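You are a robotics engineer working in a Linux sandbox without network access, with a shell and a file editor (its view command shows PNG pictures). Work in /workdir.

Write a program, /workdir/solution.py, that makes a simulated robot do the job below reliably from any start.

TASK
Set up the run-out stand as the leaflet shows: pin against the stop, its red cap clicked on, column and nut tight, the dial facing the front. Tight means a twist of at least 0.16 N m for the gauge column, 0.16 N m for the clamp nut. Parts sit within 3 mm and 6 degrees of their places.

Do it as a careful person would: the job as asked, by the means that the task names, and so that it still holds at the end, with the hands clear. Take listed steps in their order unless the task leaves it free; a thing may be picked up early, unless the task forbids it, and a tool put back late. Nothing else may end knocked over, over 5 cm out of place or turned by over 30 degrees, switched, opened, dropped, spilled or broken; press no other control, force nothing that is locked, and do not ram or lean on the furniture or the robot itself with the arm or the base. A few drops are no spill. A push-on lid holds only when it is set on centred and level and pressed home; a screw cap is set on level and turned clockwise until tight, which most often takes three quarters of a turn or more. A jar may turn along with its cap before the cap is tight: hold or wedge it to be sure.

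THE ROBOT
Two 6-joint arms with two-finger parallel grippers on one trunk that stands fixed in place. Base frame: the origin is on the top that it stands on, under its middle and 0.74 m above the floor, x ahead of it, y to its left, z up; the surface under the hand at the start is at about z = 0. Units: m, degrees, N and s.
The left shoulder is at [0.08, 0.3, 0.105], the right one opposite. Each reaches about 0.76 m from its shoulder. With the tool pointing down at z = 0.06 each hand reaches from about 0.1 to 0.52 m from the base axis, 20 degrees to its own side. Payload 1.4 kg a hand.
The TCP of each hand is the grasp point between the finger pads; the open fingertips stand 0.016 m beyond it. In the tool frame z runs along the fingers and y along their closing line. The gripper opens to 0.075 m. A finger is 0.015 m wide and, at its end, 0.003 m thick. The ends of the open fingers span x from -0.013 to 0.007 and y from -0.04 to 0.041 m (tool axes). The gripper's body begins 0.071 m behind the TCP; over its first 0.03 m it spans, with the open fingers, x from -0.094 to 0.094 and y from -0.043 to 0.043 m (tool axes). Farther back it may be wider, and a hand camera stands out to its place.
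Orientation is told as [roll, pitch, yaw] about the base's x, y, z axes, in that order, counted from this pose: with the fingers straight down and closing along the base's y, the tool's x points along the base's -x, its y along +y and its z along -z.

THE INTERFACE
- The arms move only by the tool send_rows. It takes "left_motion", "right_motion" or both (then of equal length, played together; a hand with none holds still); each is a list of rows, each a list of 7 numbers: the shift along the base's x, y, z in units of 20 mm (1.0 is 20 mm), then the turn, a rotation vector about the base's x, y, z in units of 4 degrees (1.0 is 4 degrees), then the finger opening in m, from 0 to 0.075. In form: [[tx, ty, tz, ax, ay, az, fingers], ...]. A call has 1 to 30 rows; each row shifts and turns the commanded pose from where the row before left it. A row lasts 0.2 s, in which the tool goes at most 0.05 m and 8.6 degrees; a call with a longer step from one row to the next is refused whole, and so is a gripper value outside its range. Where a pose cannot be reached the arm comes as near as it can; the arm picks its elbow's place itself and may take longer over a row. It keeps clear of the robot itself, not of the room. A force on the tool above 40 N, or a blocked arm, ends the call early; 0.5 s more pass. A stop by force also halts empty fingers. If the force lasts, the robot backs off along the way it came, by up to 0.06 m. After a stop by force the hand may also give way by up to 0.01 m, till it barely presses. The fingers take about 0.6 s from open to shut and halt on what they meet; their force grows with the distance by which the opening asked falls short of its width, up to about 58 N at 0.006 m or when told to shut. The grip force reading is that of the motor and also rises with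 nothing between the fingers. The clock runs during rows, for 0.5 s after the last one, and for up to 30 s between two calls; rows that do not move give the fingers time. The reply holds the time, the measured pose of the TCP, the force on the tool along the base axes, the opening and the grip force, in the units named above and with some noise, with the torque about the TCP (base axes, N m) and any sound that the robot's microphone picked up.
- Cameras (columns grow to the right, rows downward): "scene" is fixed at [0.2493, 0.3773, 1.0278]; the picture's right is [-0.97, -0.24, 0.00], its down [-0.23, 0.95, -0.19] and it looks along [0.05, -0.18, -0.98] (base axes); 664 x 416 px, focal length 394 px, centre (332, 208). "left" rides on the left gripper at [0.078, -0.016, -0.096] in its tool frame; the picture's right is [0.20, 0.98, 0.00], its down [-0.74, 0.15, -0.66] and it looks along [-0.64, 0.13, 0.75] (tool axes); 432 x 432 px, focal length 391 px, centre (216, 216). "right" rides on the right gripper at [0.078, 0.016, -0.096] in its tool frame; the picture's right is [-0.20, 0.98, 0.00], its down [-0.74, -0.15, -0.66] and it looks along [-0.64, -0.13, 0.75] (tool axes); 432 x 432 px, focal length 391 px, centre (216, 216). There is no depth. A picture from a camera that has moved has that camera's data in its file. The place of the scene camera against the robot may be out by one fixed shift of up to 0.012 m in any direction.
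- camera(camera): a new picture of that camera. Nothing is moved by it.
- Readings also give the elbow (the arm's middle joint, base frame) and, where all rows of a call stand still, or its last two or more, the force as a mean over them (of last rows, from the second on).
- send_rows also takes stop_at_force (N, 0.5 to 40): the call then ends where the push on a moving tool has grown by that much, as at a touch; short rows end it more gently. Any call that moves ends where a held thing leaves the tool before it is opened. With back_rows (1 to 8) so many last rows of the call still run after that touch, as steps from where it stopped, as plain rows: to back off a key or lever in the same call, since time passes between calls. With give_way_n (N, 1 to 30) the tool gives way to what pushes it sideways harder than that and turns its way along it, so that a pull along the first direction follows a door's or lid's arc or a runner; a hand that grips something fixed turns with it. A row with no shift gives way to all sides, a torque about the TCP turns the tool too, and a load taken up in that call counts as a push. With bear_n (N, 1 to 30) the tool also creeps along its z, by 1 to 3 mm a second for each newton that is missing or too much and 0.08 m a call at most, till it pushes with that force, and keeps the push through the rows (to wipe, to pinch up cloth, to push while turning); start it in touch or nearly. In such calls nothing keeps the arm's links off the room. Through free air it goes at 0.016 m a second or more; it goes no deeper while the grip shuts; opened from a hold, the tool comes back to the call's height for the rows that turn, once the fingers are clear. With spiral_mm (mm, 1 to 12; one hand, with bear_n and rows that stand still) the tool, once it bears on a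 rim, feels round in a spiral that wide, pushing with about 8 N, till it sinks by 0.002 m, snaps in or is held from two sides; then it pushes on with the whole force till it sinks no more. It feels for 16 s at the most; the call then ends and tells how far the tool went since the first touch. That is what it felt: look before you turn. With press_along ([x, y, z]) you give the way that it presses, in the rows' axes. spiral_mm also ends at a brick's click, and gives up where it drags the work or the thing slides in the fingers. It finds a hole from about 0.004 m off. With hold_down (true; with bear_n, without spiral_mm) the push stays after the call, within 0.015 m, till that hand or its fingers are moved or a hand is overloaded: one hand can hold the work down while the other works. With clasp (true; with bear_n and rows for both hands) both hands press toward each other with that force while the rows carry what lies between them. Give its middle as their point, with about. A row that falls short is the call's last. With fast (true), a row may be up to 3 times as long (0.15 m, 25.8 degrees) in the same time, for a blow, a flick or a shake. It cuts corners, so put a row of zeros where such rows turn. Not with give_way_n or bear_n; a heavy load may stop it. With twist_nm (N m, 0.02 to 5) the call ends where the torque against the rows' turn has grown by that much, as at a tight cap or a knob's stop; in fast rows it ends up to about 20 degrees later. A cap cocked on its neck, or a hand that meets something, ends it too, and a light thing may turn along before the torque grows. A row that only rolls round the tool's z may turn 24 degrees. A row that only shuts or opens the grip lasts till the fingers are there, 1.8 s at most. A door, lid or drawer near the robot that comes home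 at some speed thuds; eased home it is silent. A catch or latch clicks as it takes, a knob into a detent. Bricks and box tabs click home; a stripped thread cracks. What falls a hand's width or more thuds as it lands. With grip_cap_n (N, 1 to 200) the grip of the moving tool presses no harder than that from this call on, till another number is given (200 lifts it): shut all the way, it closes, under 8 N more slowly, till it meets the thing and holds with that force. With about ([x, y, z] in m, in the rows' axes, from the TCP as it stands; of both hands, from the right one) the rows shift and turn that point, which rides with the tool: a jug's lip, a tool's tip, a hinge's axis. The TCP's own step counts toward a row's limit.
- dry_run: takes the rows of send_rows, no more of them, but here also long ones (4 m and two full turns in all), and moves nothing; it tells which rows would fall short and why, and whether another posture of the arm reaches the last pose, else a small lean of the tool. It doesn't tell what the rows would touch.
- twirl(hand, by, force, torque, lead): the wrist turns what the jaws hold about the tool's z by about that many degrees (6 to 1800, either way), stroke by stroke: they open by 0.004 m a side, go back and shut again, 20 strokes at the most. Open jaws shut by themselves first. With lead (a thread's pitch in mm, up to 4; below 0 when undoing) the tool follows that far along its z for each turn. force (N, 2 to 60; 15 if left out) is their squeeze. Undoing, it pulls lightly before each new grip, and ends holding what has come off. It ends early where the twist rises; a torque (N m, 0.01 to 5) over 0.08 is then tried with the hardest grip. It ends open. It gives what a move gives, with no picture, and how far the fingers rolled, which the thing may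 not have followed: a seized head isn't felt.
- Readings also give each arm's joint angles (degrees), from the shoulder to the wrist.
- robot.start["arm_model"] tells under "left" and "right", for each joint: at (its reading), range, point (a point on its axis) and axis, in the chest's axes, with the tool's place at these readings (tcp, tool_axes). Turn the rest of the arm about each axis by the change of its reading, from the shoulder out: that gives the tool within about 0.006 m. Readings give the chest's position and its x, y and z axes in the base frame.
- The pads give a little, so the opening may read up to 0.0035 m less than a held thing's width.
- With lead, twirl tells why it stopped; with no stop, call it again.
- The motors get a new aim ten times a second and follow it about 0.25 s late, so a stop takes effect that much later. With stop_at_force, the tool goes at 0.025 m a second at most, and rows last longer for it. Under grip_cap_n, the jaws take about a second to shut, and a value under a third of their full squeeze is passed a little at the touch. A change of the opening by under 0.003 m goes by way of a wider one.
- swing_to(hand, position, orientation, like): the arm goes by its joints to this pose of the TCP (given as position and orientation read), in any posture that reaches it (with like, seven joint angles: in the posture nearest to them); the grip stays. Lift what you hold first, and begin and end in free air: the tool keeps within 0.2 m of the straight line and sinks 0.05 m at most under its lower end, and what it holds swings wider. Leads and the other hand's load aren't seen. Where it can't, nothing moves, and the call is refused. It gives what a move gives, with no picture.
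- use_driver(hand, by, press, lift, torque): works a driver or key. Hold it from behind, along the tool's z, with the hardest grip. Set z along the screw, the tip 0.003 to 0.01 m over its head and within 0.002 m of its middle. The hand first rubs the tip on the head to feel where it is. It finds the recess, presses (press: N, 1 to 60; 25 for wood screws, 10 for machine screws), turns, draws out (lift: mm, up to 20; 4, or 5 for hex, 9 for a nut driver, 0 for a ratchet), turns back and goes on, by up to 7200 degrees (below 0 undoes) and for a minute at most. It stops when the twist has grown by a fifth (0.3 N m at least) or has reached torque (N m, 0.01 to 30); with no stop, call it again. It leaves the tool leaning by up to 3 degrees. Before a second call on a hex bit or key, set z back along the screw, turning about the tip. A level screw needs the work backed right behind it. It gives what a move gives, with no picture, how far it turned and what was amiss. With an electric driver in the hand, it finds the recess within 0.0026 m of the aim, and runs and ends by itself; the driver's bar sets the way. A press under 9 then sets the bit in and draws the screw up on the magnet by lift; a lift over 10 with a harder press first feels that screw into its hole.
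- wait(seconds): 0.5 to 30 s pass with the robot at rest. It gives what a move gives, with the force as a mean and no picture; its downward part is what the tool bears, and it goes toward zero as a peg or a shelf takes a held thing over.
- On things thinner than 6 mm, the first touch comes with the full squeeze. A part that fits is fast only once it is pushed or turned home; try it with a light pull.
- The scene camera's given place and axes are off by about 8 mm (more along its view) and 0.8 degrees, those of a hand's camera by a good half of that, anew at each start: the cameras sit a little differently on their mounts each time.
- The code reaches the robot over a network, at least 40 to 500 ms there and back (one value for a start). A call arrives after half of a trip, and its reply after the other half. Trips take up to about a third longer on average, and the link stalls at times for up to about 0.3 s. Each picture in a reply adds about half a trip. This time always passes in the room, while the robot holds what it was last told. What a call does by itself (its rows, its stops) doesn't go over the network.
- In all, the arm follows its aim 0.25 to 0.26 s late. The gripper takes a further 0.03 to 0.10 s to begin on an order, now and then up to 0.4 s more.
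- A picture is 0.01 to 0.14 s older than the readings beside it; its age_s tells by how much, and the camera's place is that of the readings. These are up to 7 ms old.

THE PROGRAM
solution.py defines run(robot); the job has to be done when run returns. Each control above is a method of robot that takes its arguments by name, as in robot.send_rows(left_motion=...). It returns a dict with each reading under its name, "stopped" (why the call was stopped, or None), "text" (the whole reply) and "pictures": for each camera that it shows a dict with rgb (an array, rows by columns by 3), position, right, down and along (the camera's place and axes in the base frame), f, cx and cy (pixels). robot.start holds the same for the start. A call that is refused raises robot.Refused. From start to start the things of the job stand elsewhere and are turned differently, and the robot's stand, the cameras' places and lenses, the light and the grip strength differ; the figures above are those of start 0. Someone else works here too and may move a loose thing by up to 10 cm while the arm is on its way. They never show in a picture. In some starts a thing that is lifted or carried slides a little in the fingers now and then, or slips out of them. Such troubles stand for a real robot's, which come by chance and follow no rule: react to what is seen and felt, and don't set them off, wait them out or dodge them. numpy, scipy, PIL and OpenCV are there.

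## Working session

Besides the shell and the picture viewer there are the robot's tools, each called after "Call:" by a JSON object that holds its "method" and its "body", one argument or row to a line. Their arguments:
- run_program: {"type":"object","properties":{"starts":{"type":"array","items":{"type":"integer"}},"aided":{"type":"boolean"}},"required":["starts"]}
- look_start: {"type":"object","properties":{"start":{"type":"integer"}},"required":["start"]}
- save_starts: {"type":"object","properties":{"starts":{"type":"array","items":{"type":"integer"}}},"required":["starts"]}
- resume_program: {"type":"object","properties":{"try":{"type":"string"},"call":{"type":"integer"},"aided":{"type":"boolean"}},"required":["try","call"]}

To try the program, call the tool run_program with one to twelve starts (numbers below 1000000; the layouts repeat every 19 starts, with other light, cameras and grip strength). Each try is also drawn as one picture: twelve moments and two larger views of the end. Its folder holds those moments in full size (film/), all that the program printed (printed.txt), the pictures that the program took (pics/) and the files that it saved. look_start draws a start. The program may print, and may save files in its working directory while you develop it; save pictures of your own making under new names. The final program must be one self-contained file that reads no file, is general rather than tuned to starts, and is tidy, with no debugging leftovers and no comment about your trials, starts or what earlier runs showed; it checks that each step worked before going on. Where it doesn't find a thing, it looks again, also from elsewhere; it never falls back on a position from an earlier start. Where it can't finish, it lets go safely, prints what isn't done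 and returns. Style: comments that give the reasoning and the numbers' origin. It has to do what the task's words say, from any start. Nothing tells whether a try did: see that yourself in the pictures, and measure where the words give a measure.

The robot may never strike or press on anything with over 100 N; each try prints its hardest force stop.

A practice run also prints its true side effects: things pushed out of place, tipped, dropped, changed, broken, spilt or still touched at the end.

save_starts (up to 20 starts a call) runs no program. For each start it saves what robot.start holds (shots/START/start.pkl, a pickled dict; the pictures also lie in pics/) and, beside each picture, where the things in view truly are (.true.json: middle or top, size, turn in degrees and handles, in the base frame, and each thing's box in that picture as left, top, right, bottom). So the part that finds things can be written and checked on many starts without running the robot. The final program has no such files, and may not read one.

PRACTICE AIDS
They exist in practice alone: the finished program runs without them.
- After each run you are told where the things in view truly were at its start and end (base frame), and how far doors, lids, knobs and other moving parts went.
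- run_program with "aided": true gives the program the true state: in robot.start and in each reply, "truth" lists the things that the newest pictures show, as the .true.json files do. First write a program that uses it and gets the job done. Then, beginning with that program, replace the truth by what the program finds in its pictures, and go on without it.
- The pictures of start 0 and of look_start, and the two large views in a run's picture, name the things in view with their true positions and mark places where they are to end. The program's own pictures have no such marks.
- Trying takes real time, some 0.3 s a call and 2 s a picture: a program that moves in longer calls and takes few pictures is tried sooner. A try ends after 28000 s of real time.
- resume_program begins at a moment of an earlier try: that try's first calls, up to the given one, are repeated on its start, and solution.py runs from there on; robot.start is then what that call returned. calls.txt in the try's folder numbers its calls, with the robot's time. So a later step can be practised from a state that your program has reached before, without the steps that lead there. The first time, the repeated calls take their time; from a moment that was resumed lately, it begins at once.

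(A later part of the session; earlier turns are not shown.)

```bash
cd /workdir; wc -l src/* dev/*.py; ls runs | tail -30
```

```text
   246 src/a_geometry.py
   150 src/b_parts.py
   172 src/c_arm.py
   147 src/d_view.py
   308 src/e_hand.py
   102 src/f_bench.py
   243 src/h_fitter.py
   131 dev/arm.py
    33 dev/ba.py
    55 dev/basefit.py
    10 dev/build.py
    25 dev/debug.py
    38 dev/explore_head.py
    10 dev/fing0.py
    86 dev/fitparts.py
    36 dev/kin.py
  1394 dev/lib.py
    17 dev/mont.py
    41 dev/seed.py
    13 dev/t1.py
    16 dev/t10.py
    29 dev/t11.py
    12 dev/t12.py
    33 dev/t13.py
    15 dev/t14.py
    19 dev/t2.py
    47 dev/t3.py
    27 dev/t4.py
    23 dev/t5.py
    28 dev/t6.py
    18 dev/t7.py
    45 dev/t8.py
    15 dev/t9.py
   230 dev/vis.py
    46 dev/x1.py
    26 dev/x2.py
    11 dev/x3.py
    27 dev/x4.py
    34 dev/x5.py
  3958 total
004_start8
005_start11
006_start4
007_start4
008_start1
008_start15
008_start9
009_start1
010_start4
011_start14
011_start4
011_start9
012_start4
013_start4
013_start9
014_start1
014_start4
015_start1
015_start17
015_start9
016_start0
016_start1
016_start2
016_start3
016_start4
016_start5
016_start6
016_start7
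016_start8
016_start9
```

```bash
cd /workdir; cat src/a_geometry.py src/b_parts.py
```

```text
import itertools
from collections import namedtuple

import cv2
import numpy as np
from scipy.spatial import ConvexHull
from scipy.spatial.transform import Rotation

MM = 0.001
DEG = np.pi / 180
X, Y, Z = np.eye(3)
DOWN = np.diag([-1.0, 1.0, -1.0])       # the tool's axes at orientation [0, 0, 0]


class Setback(Exception):
    """A step did not go as planned; the text says what was seen or felt."""


class Missing(Setback):
    """A part is not where the map has it."""


# ---------------------------------------------------------------- poses

def unit(v):
    v = np.asarray(v, float)
    return v / np.linalg.norm(v, axis=-1, keepdims=True)


def turn(vector):
    return cv2.Rodrigues(np.array(vector, float))[0]


def rotvec(R):
    return Rotation.from_matrix(R).as_rotvec()


def about(axis, degrees):
    return turn(degrees * DEG * np.asarray(axis))


def frame(R=None, p=(0, 0, 0)):
    T = np.eye(4)
    T[:3, 3] = p
    if R is not None:
        T[:3, :3] = R
    return T


def at(x=0, y=0, z=0, R=None):
    """A pose given in millimetres."""
    return frame(R, np.array([x, y, z]) * MM)


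def inv(T):
    return frame(T[:3, :3].T, -T[:3, :3].T @ T[:3, 3])


def apply(T, points):
    return np.asarray(points, float) @ T[:3, :3].T + T[:3, 3]


def shifted(T, shift):
    """One pose or a stack of them, moved along the outer axes."""
    T = T.copy()
    T[..., :3, 3] += shift
    return T


def nudge(T, step):
    """T after a shift and a turn (six numbers) in its own axes."""
    return T @ frame(turn(step[3:]), step[:3])


def offset(A, B):
    """The six numbers that nudge A into B."""
    D = inv(A) @ B
    return np.r_[D[:3, 3], rotvec(D[:3, :3])]


def difference(A, B):
    """The shift and the turn from A to B in the outer axes."""
    return np.r_[B[:3, 3] - A[:3, 3], rotvec(B[:3, :3] @ A[:3, :3].T)]


def moved(T, step):
    """T after a shift and a turn about its own origin, both in the outer axes."""
    return frame(turn(step[3:]) @ T[:3, :3], T[:3, 3] + step[:3])


def between(A, B, share):
    return nudge(A, share * offset(A, B))


def angle(a, b):
    """Between two unit vectors, in degrees."""
    return np.arccos(np.clip(a @ b, -1, 1)) / DEG


def bearing(v):
    return np.arctan2(v[1], v[0]) / DEG


def doubt(mm, degrees):
    """The covariance of a nudge, from standard deviations."""
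    return np.diag(np.r_[np.broadcast_to(mm, 3) * MM, np.broadcast_to(degrees, 3) * DEG] ** 2)


def in_axes(covariance, R):
    """The same covariance for a body whose axes are the columns of R."""
    both = np.kron(np.eye(2), R)
    return both.T @ covariance @ both


def carried(T):
    """What a nudge of a frame does to a body that lies at T in it, in the body's axes."""
    R = T[:3, :3]
    return np.block([[R.T, (np.cross(np.eye(3), T[:3, 3]) @ R).T], [np.zeros((3, 3)), R.T]])


# ---------------------------------------------------------------- shapes

class Shape:
    """The edges that a camera can see of a body, and the convex solids that it fills.

    It is built in millimetres and kept in metres.
    """
    PLANES = 14         # enough for a twelve-sided stand-in for a cylinder

    def __init__(self, spacing=1.5):
        self.spacing = spacing
        self.edges = np.zeros((0, 10))      # point, tangent, the point that must be in view, weight
        self.sides = np.zeros((0, 9))       # of round bodies: axis point, axis, radius, slope, weight
        self.solids = np.zeros((0, self.PLANES, 4))
        self.corners = []

    def _add_edge(self, points, tangents, lift, weight):
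        rows = np.c_[points * MM, tangents, (points + lift) * MM, np.full(len(points), weight)]
        self.edges = np.r_[self.edges, rows]
        return self

    def line(self, a, b, lift=(0, 0, 0), weight=1.0):
        a, b = np.array(a, float), np.array(b, float)
        n = max(1, round(np.linalg.norm(b - a) / self.spacing))
        points = a + np.outer((np.arange(n) + 0.5) / n, b - a)
        return self._add_edge(points, np.tile(unit(b - a), (n, 1)), lift, weight)

    def loop(self, points, lift=(0, 0, 0), weight=1.0):
        for a, b in zip(points, np.roll(points, -1, 0)):
            self.line(a, b, lift, weight)
        return self

    @staticmethod
    def _spokes(axis, n):
        u = unit(np.cross(axis, [0.6, 0.48, 0.64]))
        a = np.arange(n)[:, None] * 2 * np.pi / n
        return np.cos(a) * u + np.sin(a) * np.cross(axis, u)

    def ring(self, centre, radius, axis=Z, sunk=0.0, weight=1.0):
        """A circle; sunk is its depth below the face, as at the foot of a hole's chamfer."""
        spokes = self._spokes(axis, max(16, round(2 * np.pi * radius / self.spacing)))
        return self._add_edge(centre + radius * spokes, np.cross(axis, spokes), sunk * axis, weight)

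    def solid(self, points):
        points = np.asarray(points, float) * MM
        planes = np.unique(ConvexHull(points).equations.round(6), axis=0)
        self.solids = np.r_[self.solids, planes[None, np.arange(self.PLANES) % len(planes)]]
        self.corners.append(points)
        return self

    def block(self, low, high):
        return self.solid(list(itertools.product(*zip(low, high))))

    def prism(self, outline, along):
        """The edges of an outline drawn out along a vector."""
        near = np.asarray(outline, float)
        for point in near:
            self.line(point, point + along)
        return self.loop(near).loop(near + along)

    def box(self, low, high):
        (x0, y0, z0), (x1, y1, z1) = low, high
        self.prism([(x0, y0, z0), (x1, y0, z0), (x1, y1, z0), (x0, y1, z0)], (0, 0, z1 - z0))
        return self.block(low, high)

    def lathe(self, profile, origin=(0, 0, 0), axis=Z, weight=1.0):
        """A round body from (radius, height, weight of the rim there) along its side."""
        origin = np.asarray(origin, float)
        for radius, height, rim in profile:
            if rim:
                self.ring(origin + height * axis, radius, axis, weight=rim * weight)
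        for (r0, h0, _), (r1, h1, _) in zip(profile, profile[1:]):
            if h1 - h0 < 0.5:
                continue
            n = max(1, round((h1 - h0) / self.spacing))
            s = (np.arange(n) + 0.5) / n
            centres = origin + np.outer(h0 + s * (h1 - h0), axis)
            self.sides = np.r_[self.sides, np.c_[centres * MM, np.tile(axis, (n, 1)), (r0 + s * (r1 - r0)) * MM,
                                                 np.tile([(r1 - r0) / (h1 - h0), weight], (n, 1))]]
            spokes = self._spokes(axis, 12)
            self.solid(np.r_[origin + h0 * axis + r0 * spokes, origin + h1 * axis + r1 * spokes])
        return self

    def join(self, other, T):
        """Take in another shape that lies at T."""
        R, e, s = T[:3, :3].T, other.edges, other.sides
        self.edges = np.r_[self.edges, np.c_[apply(T, e[:, :3]), e[:, 3:6] @ R, apply(T, e[:, 6:9]), e[:, 9]]]
        self.sides = np.r_[self.sides, np.c_[apply(T, s[:, :3]), s[:, 3:6] @ R, s[:, 6:]]]
        return self.fill(other, T)

    def fill(self, other, T):
        """Take in only the solids of another shape."""
        self.solids = np.r_[self.solids, other.solids @ inv(T)]
        self.corners = self.corners + [apply(T, c) for c in other.corners]
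        return self

    def distance(self, points):
        """From each point to the nearest solid; a little too small off the corners."""
        return (np.tensordot(points, self.solids[..., :3], (-1, -1)) + self.solids[..., 3]).max(-1).min(-1)

    def hides(self, points, eye, grow=-0.2 * MM):
        """Which of the points lie behind a solid, seen from the eye."""
        normals, offsets = self.solids[..., :3], self.solids[..., 3] - grow
        start, end = np.tensordot(points, normals, (-1, -1)) + offsets, normals @ eye + offsets
        with np.errstate(divide='ignore', invalid='ignore'):
            t = start / (start - end)
        enter = np.where(start > 0, np.where(end < 0, t, 2.0), 0.0).max(2)
        leave = np.where((end > 0) & (start <= 0), t, 1.0).min(2)
        return (enter < leave).any(1)

    def outline(self, eye):
        """Points, tangents and weights of the edges that are seen from the eye."""
        centre, axis = self.sides[:, :3], self.sides[:, 3:6]
        radius, slope, weight = self.sides[:, 6:].T[:, :, None]
        up = ((eye - centre) * axis).sum(1, keepdims=True)
        out = eye - centre - up * axis
        cos = (radius + slope * up) / np.linalg.norm(out, axis=1, keepdims=True)
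        rows = [self.edges]
        for sin in np.sqrt(np.maximum(0, 1 - cos ** 2)) * [[[-1]], [[1]]]:
            spoke = cos * unit(out) + sin * np.cross(axis, unit(out))
            points = centre + radius * spoke
            rows.append(np.c_[points, unit(axis + slope * spoke), points, weight][abs(cos[:, 0]) < 1])
        rows = np.concatenate(rows)
        rows = rows[~self.hides(rows[:, 6:9], eye)]
        return rows[:, :3], rows[:, 3:6], rows[:, 9]



# ---------------------------------------------------------------- the hand and the parts, in millimetres

# Cuts through a finger in tool axes: z, x at its back and front, y inside and outside from half the opening.
FINGER = np.array([(13.4, -4.8, 7.0, -0.2, 2.7), (-12.9, -28.6, 6.9, 0.7, 7.5), (-52, -62.7, 7.1, 3.2, 23.7)])
OPEN = 0.075


def fingers(gap):
    shape = Shape(2.5)
    for side in (-1, 1):
        cuts = [np.array([(x, side * (gap / 2 / MM + y), z) for x, y in ((back, i), (front, i), (front, o), (back, o))])
                for z, back, front, i, o in FINGER]
        shape.line(cuts[0][0], cuts[0][1]).line(cuts[0][1], cuts[0][2])
        for a, b in zip(cuts, cuts[1:]):
            shape.solid(np.r_[a, b]).line(a[0], b[0]).line(a[2], b[2]).line(a[1], b[1], weight=0.3)
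    return shape


# The sizes of the parts were measured in close-ups of the hand cameras. Each part's frame lies in the middle
# of its foot. On the plate, x runs from the stop to the cap and y from the front to the back.
PLATE_TOP, PIN_LINE, SOCKET, DOWELS, ROD_HOLE, STUD = 22.0, -33.5, -85.2, 45.1, 8.5, 44.5
HOLDER_TOP = 46.0


def base_plate():
    shape = Shape(4).box((-103.9, -65.8, 2.6), (103.9, 65.8, PLATE_TOP))
    shape.spacing = 1.5
    # What shows of a hole in the black plate is the foot of its 1.5 mm chamfer.
    shape.loop([(SOCKET + 8.5 * a, PIN_LINE + 8.5 * b, PLATE_TOP - 1.5) for a, b in ((-1, -1), (1, -1), (1, 1), (-1, 1))], 1.5 * Z)
    shape.ring((0, ROD_HOLE, PLATE_TOP - 1.5), 5.2, sunk=1.5)
    pegs = [(a * DOWELS, PIN_LINE + 13 * b, 3, 6.6) for a in (-1, 1) for b in (-1, 1)] + [(0, STUD, 4, 5.5)]
    for x, y, radius, height in pegs:
        shape.ring((x, y, PLATE_TOP + height), radius).block((x - 2, y - 2, PLATE_TOP), (x + 2, y + 2, PLATE_TOP + 6))
    return shape


def vee_block():
    outline = (-22, 0), (22, 0), (22, 40), (12, 40), (0, 28), (-12, 40), (-22, 40)
    shape = Shape().prism([(-13, y, z) for y, z in outline], 26 * X).block((-13, -22, 0), (13, 22, 28))
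    for side in (-1, 1):
        shape.solid([(x, side * y, z) for x in (-13, 13) for y, z in ((0, 28), (22, 28), (22, 40), (12, 40))])
    return shape


def end_stop():
    return Shape().box((-8, -8, 0), (8, 8, 61.4))


def test_pin():
    return Shape(2.5).lathe([(6, 0.4, 1), (6, 137.8, 1), (4, 137.8, 0), (4, 149.5, 1)])


def red_cap():
    return Shape().lathe([(18, 0, 1), (18, 13.1, 0.5), (15.3, 16.6, 0.5)])


def gauge_column():
    return Shape().lathe([(13.9, 0, 1), (13.7, 15, 1), (8, 15, 0.5), (8, 81.6, 1), (3.8, 81.6, 0), (3.8, 88.6, 0.5)])


def height_sleeve():
    return Shape().lathe([(12, 0, 1), (12, 50.7, 1)]).ring((0, 0, 50.2), 8.4, sunk=0.6)


def guide_rod():
    return Shape(2).lathe([(5, 0.5, 1), (5, 93.5, 1)])


def gauge_arm():
    shape = Shape(2.5).box((-15, -54, 0), (15, 54, 15.9))
    shape.spacing = 1.5
    for y, radius in ((38, 8.3), (2, 5.3), (-40, 4.2)):
        shape.ring((0, y, 14.9), radius, sunk=1).ring((0, y, 15.9), radius + 1, weight=0.5)
    return shape


def clamp_nut():
    return Shape().lathe([(8.5, 0, 1), (8.5, 9.5, 0), (15.8, 9.5, 1), (15.8, 20.3, 1)]).ring((0, 0, 20.3), 4.5, weight=0.5)


def dial_gauge(mid=73, r=28, front=-10, bezel=-3, body=26.5, back=9.5, face=25.2, stem=4, tip=20, knob=4, h=109):
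    shape = Shape(2).lathe([(r, front, 0.5), (r, bezel, 1), (body, bezel, 0), (body, back, 1)], (0, 0, mid), Y).ring((0, front, mid), face, Y)
    return shape.lathe([(1.5, 0, 0), (1.5, tip, 0), (stem, tip, 0), (stem, mid - r, 0)]).lathe([(knob, mid + r, 0), (knob, h, 1)])


def gauge_holder():
    return Shape(3).box((-88, -27, 0), (88, 27, HOLDER_TOP))


def leaflet():
    shape = Shape(6).prism([(-210, -96, 0), (-210, 96, 0), (-210, 39, 265)], 420 * X)
    shape.solid([(x, y, z) for x in (-210, 210) for y, z in ((-96, 0), (96, 0), (39, 265))])
    return shape


# pose: of the tool in the part's frame; width: of the part between the pads; cost: how much it is disliked.
Grip = namedtuple('Grip', 'pose width cost')


def grips(point, width, tilts, best, heading=0, deep=0, cost=0.0):
    """Grips that bring the pads, deep mm beyond the TCP, to a point of the part.

    The fingers lean by each tilt toward the heading; the camera then is under them.
    """
    return [Grip(at(*point, about(Z, heading) @ about(Y, -tilt) @ DOWN) @ at(0, 0, -deep), width * MM,
                 cost + abs(tilt - best) / 25) for tilt in tilts]


class Kind:
    """One kind of thing, and how it is handled."""

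    def __init__(self, name, shape, folds=1, grips=(), depth=0, way=Z):
        self.name, self.shape, self.grips = name, shape, grips
        self.turns = np.array([frame(about(Z, 360 * i / folds)) for i in range(folds)])     # that leave it the same
        self.depth, self.way = depth * MM, way      # how far it slides home, and from which side of the plate
        corners = np.concatenate(shape.corners)
        self.middle = (corners.min(0) + corners.max(0)) / 2


WALL = Shape().block((-900, 90, 0), (900, 300, 900))      # in the leaflet's frame: nothing behind it is safe
ROUND, STEEP = 24, range(-10, 51, 10)
PLATE = Kind('base plate', base_plate())
HOLDER = Kind('holder', gauge_holder(), 2)
LEAFLET = Kind('leaflet', leaflet())
VEE = Kind('vee block', vee_block(), 2, grips((0, 0, 26), 44, STEEP, 5) + grips((0, 0, 22), 26, STEEP, 5, 90, cost=0.5), 9)
STOP = Kind('end stop', end_stop(), 4, grips((0, 0, 46), 16, STEEP, 10), 11)
PIN = Kind('test pin', test_pin(), ROUND, [g for z in (66, 76, 88) for g in grips((0, 0, z), 12, range(35, 76, 10), 60, deep=6) + grips((0, 0, z), 12, (-75, -65, -55), -65, deep=6, cost=0.5)], 7)
CAP = Kind('red cap', red_cap(), ROUND, grips((0, 0, 11), 36, (0, 20, 30, 35, 40, 50, 60, 70, 80), 70, deep=9), 12, X)
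COLUMN = Kind('gauge column', gauge_column(), ROUND, grips((0, 0, 62), 16, STEEP, 0), 7)
SLEEVE = Kind('height sleeve', height_sleeve(), ROUND, grips((0, 0, 36), 24, STEEP, 10) + grips((0, 0, 26), 24, STEEP, 10, cost=0.5), 74)
ROD = Kind('guide rod', guide_rod(), ROUND, [g for z in (70, 80) for g in grips((0, 0, z), 10, STEEP, 20)], 14)
ARM = Kind('gauge arm', gauge_arm(), 1, [g for h in (90, -90) for y in (-3, -25, 20) for g in grips((0, y, 11), 30, range(-20, 31, 10), 0, h, 8, abs(y) / 20)], 23)
NUT = Kind('clamp nut', clamp_nut(), ROUND, grips((0, 0, 15), 32, range(0, 41, 10), 0, deep=5), 7)
DIAL = Kind('dial gauge', dial_gauge(), 1, grips((0, -2, 73), 56, range(0, 61, 10), 30, 90) + [g for h in (0, 180) for g in grips((0, 0, 75), 20, range(0, 61, 10), 30, h, cost=1)], 40)

# The leaflet's steps, with each part's place on the plate. A 12 mm pin lies 6 * sqrt(2) above the root of a vee.
LYING, PIN_HEIGHT = about(Y, 90), PLATE_TOP + 28 + 8.5
STEPS = [(VEE, at(-DOWELS, PIN_LINE, PLATE_TOP)),
         (VEE, at(DOWELS, PIN_LINE, PLATE_TOP)),
         (STOP, at(SOCKET, PIN_LINE, PLATE_TOP - 11)),
         (PIN, at(SOCKET + 8, PIN_LINE, PIN_HEIGHT, LYING)),
         (CAP, at(SOCKET + 8 + 138, PIN_LINE, PIN_HEIGHT, LYING)),
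         (COLUMN, at(0, STUD, PLATE_TOP)),
         (SLEEVE, at(0, STUD, PLATE_TOP + 16)),
         (ROD, at(0, ROD_HOLE, PLATE_TOP - 14)),
         (ARM, at(0, STUD - 38, PLATE_TOP + 67)),
         (NUT, at(0, STUD, PLATE_TOP + 83)),
         (DIAL, at(0, PIN_LINE, PIN_HEIGHT + 6))]
```

```bash
cd /workdir; cat src/c_arm.py src/d_view.py
```

```text
# ---------------------------------------------------------------- the arm and its errors

def read_pose(reply, side):
    R = Rotation.from_euler('xyz', reply[side + '_orientation'], degrees=True).as_matrix()
    return frame(R @ DOWN, reply[side + '_position'])


def camera_pose(picture):
    axes = np.array([picture['right'], picture['down'], picture['along']]).T
    return frame(Rotation.from_matrix(axes).as_matrix(), picture['position'])


class Arm:
    """A turn about z, three hinges about y, then x and z through the wrist point.

    Lengths and limits come from arm_model. Angles count from the arm standing straight up.
    """

    def __init__(self, start, side):
        model, real = start['arm_model'][side], [0, 1, 3, 4, 5, 6]     # the third joint is a blank
        chest = np.array(start['chest position'])
        point, axis = np.array(model['point'])[real] + chest, unit(np.array(model['axis'])[real])
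        tool = frame(Rotation.from_matrix(np.array(model['tool_axes']).T).as_matrix(), model['tcp'] + chest)
        wrist = point[5] + axis[5] * (axis[5] @ (point[4] - point[5]))
        self.foot = np.r_[point[0, :2], 0.0]
        self.shoulder = np.array([np.linalg.norm((point[1] - self.foot)[:2]), point[1, 2]])
        self.links = np.linalg.norm(np.diff(np.r_[point[1:4], [wrist]], axis=0), axis=1)
        self.wrist = apply(inv(tool), wrist)
        q = self.solve(tool)
        sign = np.sign((self.chain(q)[1] * axis).sum(1))
        travel = DEG * (np.array(model['range'])[real] - np.array(model['at'])[real, None])
        self.limits = np.sort(q[:, None] + sign[:, None] * travel, axis=1)

    def chain(self, q):
        """The tool's pose, the joints' axes and a point on each, for one posture or a stack."""
        c, s = np.cos(q)[..., None], np.sin(q)[..., None]
        ahead = c[..., 0, :] * X + s[..., 0, :] * Y
        left = np.cross(Z, ahead)
        points = [self.foot + 0 * ahead, self.foot + self.shoulder[0] * ahead + self.shoulder[1] * Z]
        for i, length in enumerate(self.links):
            pitch = q[..., 1:i + 2].sum(-1)[..., None]
            along = np.sin(pitch) * ahead + np.cos(pitch) * Z
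            points.append(points[-1] + length * along)
        x = np.cross(left, along)
        y, z = c[..., 4, :] * left + s[..., 4, :] * along, c[..., 4, :] * along - s[..., 4, :] * left
        T = np.zeros(q.shape[:-1] + (4, 4)) + np.eye(4)
        T[..., :3, :3] = np.stack([c[..., 5, :] * x + s[..., 5, :] * y, c[..., 5, :] * y - s[..., 5, :] * x, z], -1)
        T[..., :3, 3] = points[-1] - T[..., :3, :3] @ self.wrist
        return T, np.stack([Z + 0 * z, left, left, left, x, z], -2), np.stack(points + points[-1:], -2)

    def solve(self, T):
        """The joint angles for one pose or a stack; NaN beyond the arm's length."""
        R = T[..., :3, :3]
        w = T[..., :3, 3] + R @ self.wrist - self.foot
        heading = np.arctan2(w[..., 1], w[..., 0])
        c, s = np.cos(heading)[..., None], np.sin(heading)[..., None]
        ahead, left = c * R[..., 0, :] + s * R[..., 1, :], c * R[..., 1, :] - s * R[..., 0, :]
        pitch = np.arctan2(ahead[..., 2], R[..., 2, 2]) % (2 * np.pi)
        a, b, drop = self.links
        r = np.hypot(w[..., 0], w[..., 1]) - self.shoulder[0] - drop * np.sin(pitch)
        z = w[..., 2] - self.shoulder[1] - drop * np.cos(pitch)
        with np.errstate(invalid='ignore'):
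            elbow = np.arccos((r * r + z * z - a * a - b * b) / (2 * a * b))
        lift = np.arctan2(r, z) - np.arctan2(b * np.sin(elbow), a + b * np.cos(elbow))
        side, roll = -np.arcsin(np.clip(left[..., 2], -1, 1)), np.arctan2(left[..., 0], left[..., 1])
        return np.stack([heading, lift, elbow, pitch - lift - elbow, side, roll], -1)

    def margin(self, q):
        """Degrees to the nearest joint limit; an elbow within 10 degrees of straight counts as one."""
        room = np.minimum(q - self.limits[:, 0], self.limits[:, 1] - q).min(-1)
        return np.nan_to_num(np.minimum(room, q[..., 2] - 10 * DEG) / DEG, nan=-99)


class Survey:
    """Least squares over all sightings, for the arm's errors and the things' places together.

    The errors are an offset of each joint, a sag of the three hinges that grows with the
    lever of what hangs on them, and the camera's seat on the hand.
    """
    PLAY = 0.12 * DEG       # what stays unexplained in each joint from one posture to the next
    USUAL = DEG * np.array([0, 0, 0, 0, 0, 0, 0.45, 1.5, 1.5])
    # An offset of the first joint would only turn the whole map, so it is held at zero.
    SPREAD = DEG * np.array([0.01, 0.7, 0.7, 3, 3, 3, 0.5, 0.7, 0.7])

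    def __init__(self, arm, mount):
        self.arm, self.mount = arm, mount
        self.errors = self.USUAL.copy()
        self.mount_prior = (mount, doubt(4, 0.4))
        self.poses, self.priors, self.sightings = {}, {}, []
        self.adjust(1)

    @staticmethod
    def effect(q):
        """How the nine error terms enter the six joints."""
        reach = np.sin(np.cumsum(q[..., 1:4], -1)) * [1.0, 0.63, 0.3]      # each link's share of the load
        lever = np.cumsum(reach[..., ::-1], -1)[..., ::-1] - [1.0, 0.6, 0]   # counted from mid-table
        E = np.zeros(q.shape + (9,))
        E[..., range(6), range(6)] = 1
        E[..., [1, 2, 3], [6, 7, 8]] = lever
        return E

    def true_joints(self, q):
        return q + self.effect(q) @ self.errors

    def motor_joints(self, T):
        """The readings at which the tool truly is at T."""
        true = q = self.arm.solve(T)
        for _ in range(2):
            q = true - self.effect(q) @ self.errors
        return q

    def tool(self, q):
        return self.arm.chain(self.true_joints(q))[0]

    def camera(self, q):
        return self.tool(q) @ self.mount

    def _linearise(self, q, pose):
        """The pose in the camera's frame, and how it changes with the errors and with play."""
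        tool, axes, points = self.arm.chain(self.true_joints(q))
        R, seen = pose[:3, :3], inv(tool @ self.mount) @ pose
        joints = -np.c_[np.cross(axes, pose[:3, 3] - points) @ R, axes @ R].T
        play = joints @ joints.T * self.PLAY ** 2 + doubt(0.2, 0.15)
        return seen, np.c_[joints @ self.effect(q), -carried(seen)], play

    def _columns(self, key):
        return np.r_[:15, 15 + 6 * list(self.poses).index(key) + np.arange(6)]

    def expect(self, q, key):
        """Where the camera should see a thing, with the covariance of that."""
        seen, J, play = self._linearise(q, self.poses[key])
        J, columns = np.c_[J, np.eye(6)], self._columns(key)
        return seen, J @ self.covariance[np.ix_(columns, columns)] @ J.T + play

    def view_doubt(self, q, pose):
        """The covariance that the arm's errors alone give to the sight of a pose."""
        _, J, play = self._linearise(q, pose)
        return J @ self.covariance[:15, :15] @ J.T + play

    def place(self, key, pose, covariance):
        self.poses[key], self.priors[key] = pose, (pose, covariance)
        self.adjust(1)

    def add(self, key, q, match):
        soften = np.linalg.inv(np.eye(6) + match.H @ self._linearise(q, self.poses[key])[2])
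        self.sightings.append((key, q, match.pose, soften @ match.H, soften @ match.b))
        self.adjust(2)

    def adjust(self, rounds):
        size = 15 + 6 * len(self.poses)
        for _ in range(rounds):
            A, g = np.zeros((size, size)), np.zeros(size)
            A[:9, :9], g[:9] = np.diag(self.SPREAD ** -2), (self.USUAL - self.errors) / self.SPREAD ** 2
            bodies = [(self.mount, self.mount_prior)] + [(self.poses[k], self.priors[k]) for k in self.poses]
            for i, (now, (mean, covariance)) in enumerate(bodies):
                block = slice(9 + 6 * i, 15 + 6 * i)
                A[block, block] = np.linalg.inv(covariance)
                g[block] = A[block, block] @ offset(now, mean)
            for key, q, seen, H, b in self.sightings:
                expected, J, _ = self._linearise(q, self.poses[key])
                J, columns, miss = np.c_[J, np.eye(6)], self._columns(key), offset(expected, seen)
                trust = 1 / np.sqrt(1 + miss @ H @ miss / 12)       # a wrong match must not drag the rest along
                A[np.ix_(columns, columns)] += trust * J.T @ H @ J
                g[columns] += trust * J.T @ (b + H @ miss)
            self.covariance = np.linalg.inv(A)
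            step = self.covariance @ g
            self.errors = self.errors + step[:9]
            self.mount = nudge(self.mount, step[9:15])
            for key in self.poses:
                self.poses[key] = nudge(self.poses[key], step[self._columns(key)[15:]])


# ---------------------------------------------------------------- pictures

# pose: in the camera's frame; score: the share of the visible edge that was found;
# length: the weight of that visible edge; H, b: the normal equations of a further nudge.
Match = namedtuple('Match', 'pose score length H b')


class View:
    """One picture of a hand camera, with the joint readings and the opening that go with it."""
    RAIL_ROW = 380      # below this row the gripper's own rail fills the picture
    FAINT = 0.04        # an edge of this contrast per pixel counts half

    def __init__(self, picture, q, gap):
        self.picture, self.q, self.gap, self.rgb = picture, q, gap, picture['rgb']
        self.f, self.centre = picture['f'], np.array([picture['cx'], picture['cy']]) - 0.5
        self.size = np.array([self.rgb.shape[1], self.RAIL_ROW])
        self.tone = cv2.GaussianBlur(self.rgb.astype(np.float32), (0, 0), 0.7)
        self.hand = Shape()
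        # Edge directions as doubled angles, so that light-to-dark and dark-to-light agree.
        gx, gy = (self._contrast(cv2.Sobel(self.tone, -1, *d) / 8) for d in ((1, 0), (0, 1)))
        xx, yy, xy = (gx * gx).sum(2), (gy * gy).sum(2), (gx * gy).sum(2)
        faint = (self.FAINT * (self.tone.mean(2) + 25)) ** 2
        self.field = (np.dstack([xx - yy, 2 * xy]) / (xx + yy + faint)[..., None]).astype(np.float32)
        self.field[self.RAIL_ROW:] = 0

    @staticmethod
    def _contrast(change):
        """Brightness and colour changes side by side; colour counts double, as shadows have none."""
        grey = change.mean(-1, keepdims=True)
        return np.concatenate([grey, (change - grey) * (2 / 3 ** 0.5)], -1)

    def pixels(self, points):
        return self.f * points[..., :2] / points[..., 2:] + self.centre

    def rays(self, pixels):
        return np.concatenate([(pixels - self.centre) / self.f, np.ones(pixels.shape[:-1] + (1,))], -1)

    def cover(self, shape, pose):
        """A mask of the pixels that a shape's solids fill."""
        mask = np.zeros(self.rgb.shape[:2], np.uint8)
        for corners in shape.corners:
            points = apply(pose, corners)
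            if points[:, 2].min() > 0.005:
                cv2.fillConvexPoly(mask, cv2.convexHull(self.pixels(points).round().astype(np.int32)), 1)
        return mask

    def set_hand(self, mount):
        """From now on the fingers hide things, and their own outline is no evidence."""
        self.hand = Shape().join(fingers(self.gap), inv(mount))
        self.on_hand = self.cover(self.hand, np.eye(4))
        self.field[cv2.morphologyEx(self.on_hand, cv2.MORPH_GRADIENT, np.ones((7, 7))) > 0] = 0

    def trace(self, shape, pose, others=None):
        """The visible edge of a shape: points on it, their normals in the picture, their weights."""
        points, tangents, weights = shape.outline(inv(pose)[:3, 3])
        seen, along = apply(pose, points), tangents @ pose[:3, :3].T
        along = along[:, :2] - seen[:, :2] / seen[:, 2:] * along[:, 2:]
        length, uv = np.linalg.norm(along, axis=1), self.pixels(seen)
        ok = (seen[:, 2] > 0.02) & (uv > 3).all(1) & (uv < self.size - 4).all(1) & (length > 0.2)
        if len(self.hand.solids):
            ok[ok] = ~self.hand.hides(seen[ok], np.zeros(3), 1.2 * MM)
        if others is not None and len(others.solids):
            ok[ok] = ~others.hides(seen[ok], np.zeros(3), 0.3 * MM)
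        normals = along[ok, ::-1] * [1, -1] / length[ok, None]
        return points[ok], normals, weights[ok] * np.minimum(1, length[ok])

    def _motion(self, pose, points):
        """The pixels of a shape's points, and how they move with a nudge (n x 2 x 6)."""
        seen = apply(pose, points)
        g = np.concatenate([np.tile(np.eye(2), (len(seen), 1, 1)), -seen[:, :2, None] / seen[:, 2:, None]], 2)
        g = g * (self.f / seen[:, 2:, None]) @ pose[:3, :3]
        return self.pixels(seen), np.concatenate([g, np.cross(points[:, None], g)], 2)

    def _edges_near(self, uv, normals, reach):
        """The three strongest edges across each point: their offsets in pixels and their strength."""
        steps = np.arange(-reach - 1, reach + 1.1, 0.5)
        tone = 0
        for aside in (-1.5, 0, 1.5):
            where = (uv + aside * normals[:, ::-1] * [1, -1])[:, None] + steps[:, None] * normals[:, None]
            tone = tone + cv2.remap(self.tone, where.astype(np.float32), None, cv2.INTER_LINEAR,
                                    borderMode=cv2.BORDER_REPLICATE) / 3
        slope = np.linalg.norm(self._contrast(tone[:, 2:] - tone[:, :-2]), axis=2)
        a, b, c = slope[:, :-2], slope[:, 1:-1], slope[:, 2:]
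        peak = np.where((b >= a) & (b > c), b / (tone[:, 2:-2].mean(2) + 25), 0)
        where = steps[2:-2] + 0.25 * (a - c) / np.minimum(a - 2 * b + c, -1e-6)
        best = np.argsort(-peak, 1)[:, :3]
        peak, where = np.take_along_axis(peak, best, 1), np.take_along_axis(where, best, 1)
        return np.where(peak > 0, where, 99.0), peak ** 2 / (peak ** 2 + self.FAINT ** 2)

    def pull(self, pose, trace, reach):
        """How the edges within reach (pixels) pull on a traced shape."""
        points, normals, weights = trace
        uv, motion = self._motion(pose, points)
        where, strength = self._edges_near(uv, normals, np.ceil(reach))
        like = strength * np.exp(-0.5 * (where / (0.45 * reach)) ** 2)
        share = like / (like.sum(1, keepdims=True) + 0.1)       # the 0.1 stands for "none of these"
        J = np.einsum('ni,nij->nj', normals, motion)
        found = (strength * np.exp(-0.5 * (where / 1.2) ** 2)).max(1)
        return Match(pose, found @ weights / weights.sum(), weights.sum(),
                     (J.T * (share.sum(1) * weights)) @ J, J.T @ ((share * where).sum(1) * weights))

    def _starts(self, pose, trace, covariance, count):
        """The best places for a trace on a grid over the three widest directions of doubt."""
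        points, normals, weights = (a[::1 + len(a) // 200] for a in trace)
        uv, motion = self._motion(pose, points)
        root = np.linalg.cholesky(covariance)
        across = np.einsum('ni,nij->nj', normals, motion) @ root
        power, directions = np.linalg.eigh(across.T @ across / len(uv))
        sigmas = np.sqrt(np.maximum(power[-3:], 1e-9))      # pixels that one standard deviation moves the edge
        halves = np.minimum((2.7 * sigmas / 1.2).round(), [6, 15, 22]).astype(int)
        grid = np.stack(np.meshgrid(*(np.arange(-n, n + 1) * 2.7 / max(n, 1) for n in halves)), -1).reshape(-1, 3)
        grid = grid[(grid ** 2).sum(1) < 3 ** 2]
        steps = grid @ (root @ directions[:, -3:]).T
        field = cv2.GaussianBlur(self.field, (0, 0), max(1.0, 1.5 * sigmas[2] / 22))
        where = (uv + np.tensordot(steps, motion, (1, 2))).astype(np.float32)
        doubled = np.c_[normals[:, 0] ** 2 - normals[:, 1] ** 2, 2 * normals[:, 0] * normals[:, 1]]
        scores = (cv2.remap(field, where, None, cv2.INTER_LINEAR) * doubled).sum(2) @ weights / weights.sum()
        scores -= 0.004 * (grid ** 2).sum(1)
        starts = []
        while len(starts) < count and scores.max() > -1:
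            best = scores.argmax()
            starts.append(nudge(pose, steps[best]))
            scores[np.linalg.norm((grid - grid[best]) * sigmas, axis=1) < 3] = -2
        return starts

    def match(self, shape, expected, covariance, others=None, tries=3):
        """Fit a shape that is expected at a pose; None if too little of it is in view."""
        trace = self.trace(shape, expected, others)
        if len(trace[0]) < 12:
            return None
        weight, best, best_value = np.linalg.inv(covariance), None, -np.inf
        for pose in self._starts(expected, trace, covariance, tries):
            for reaches in ((5, 4, 3), (3, 2, 2, 2)):
                trace = self.trace(shape, pose, others)
                if len(trace[0]) < 12:
                    break
                for reach in reaches:
                    fit = self.pull(pose, trace, reach)
                    pose = nudge(pose, np.linalg.solve(fit.H + weight, fit.b + weight @ offset(pose, expected)))
            else:
                fit, away = self.pull(pose, trace, 2), offset(expected, pose)
                value = fit.score - 0.003 * away @ weight @ away
                if value > best_value:
                    best, best_value = fit, value
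        return best
```

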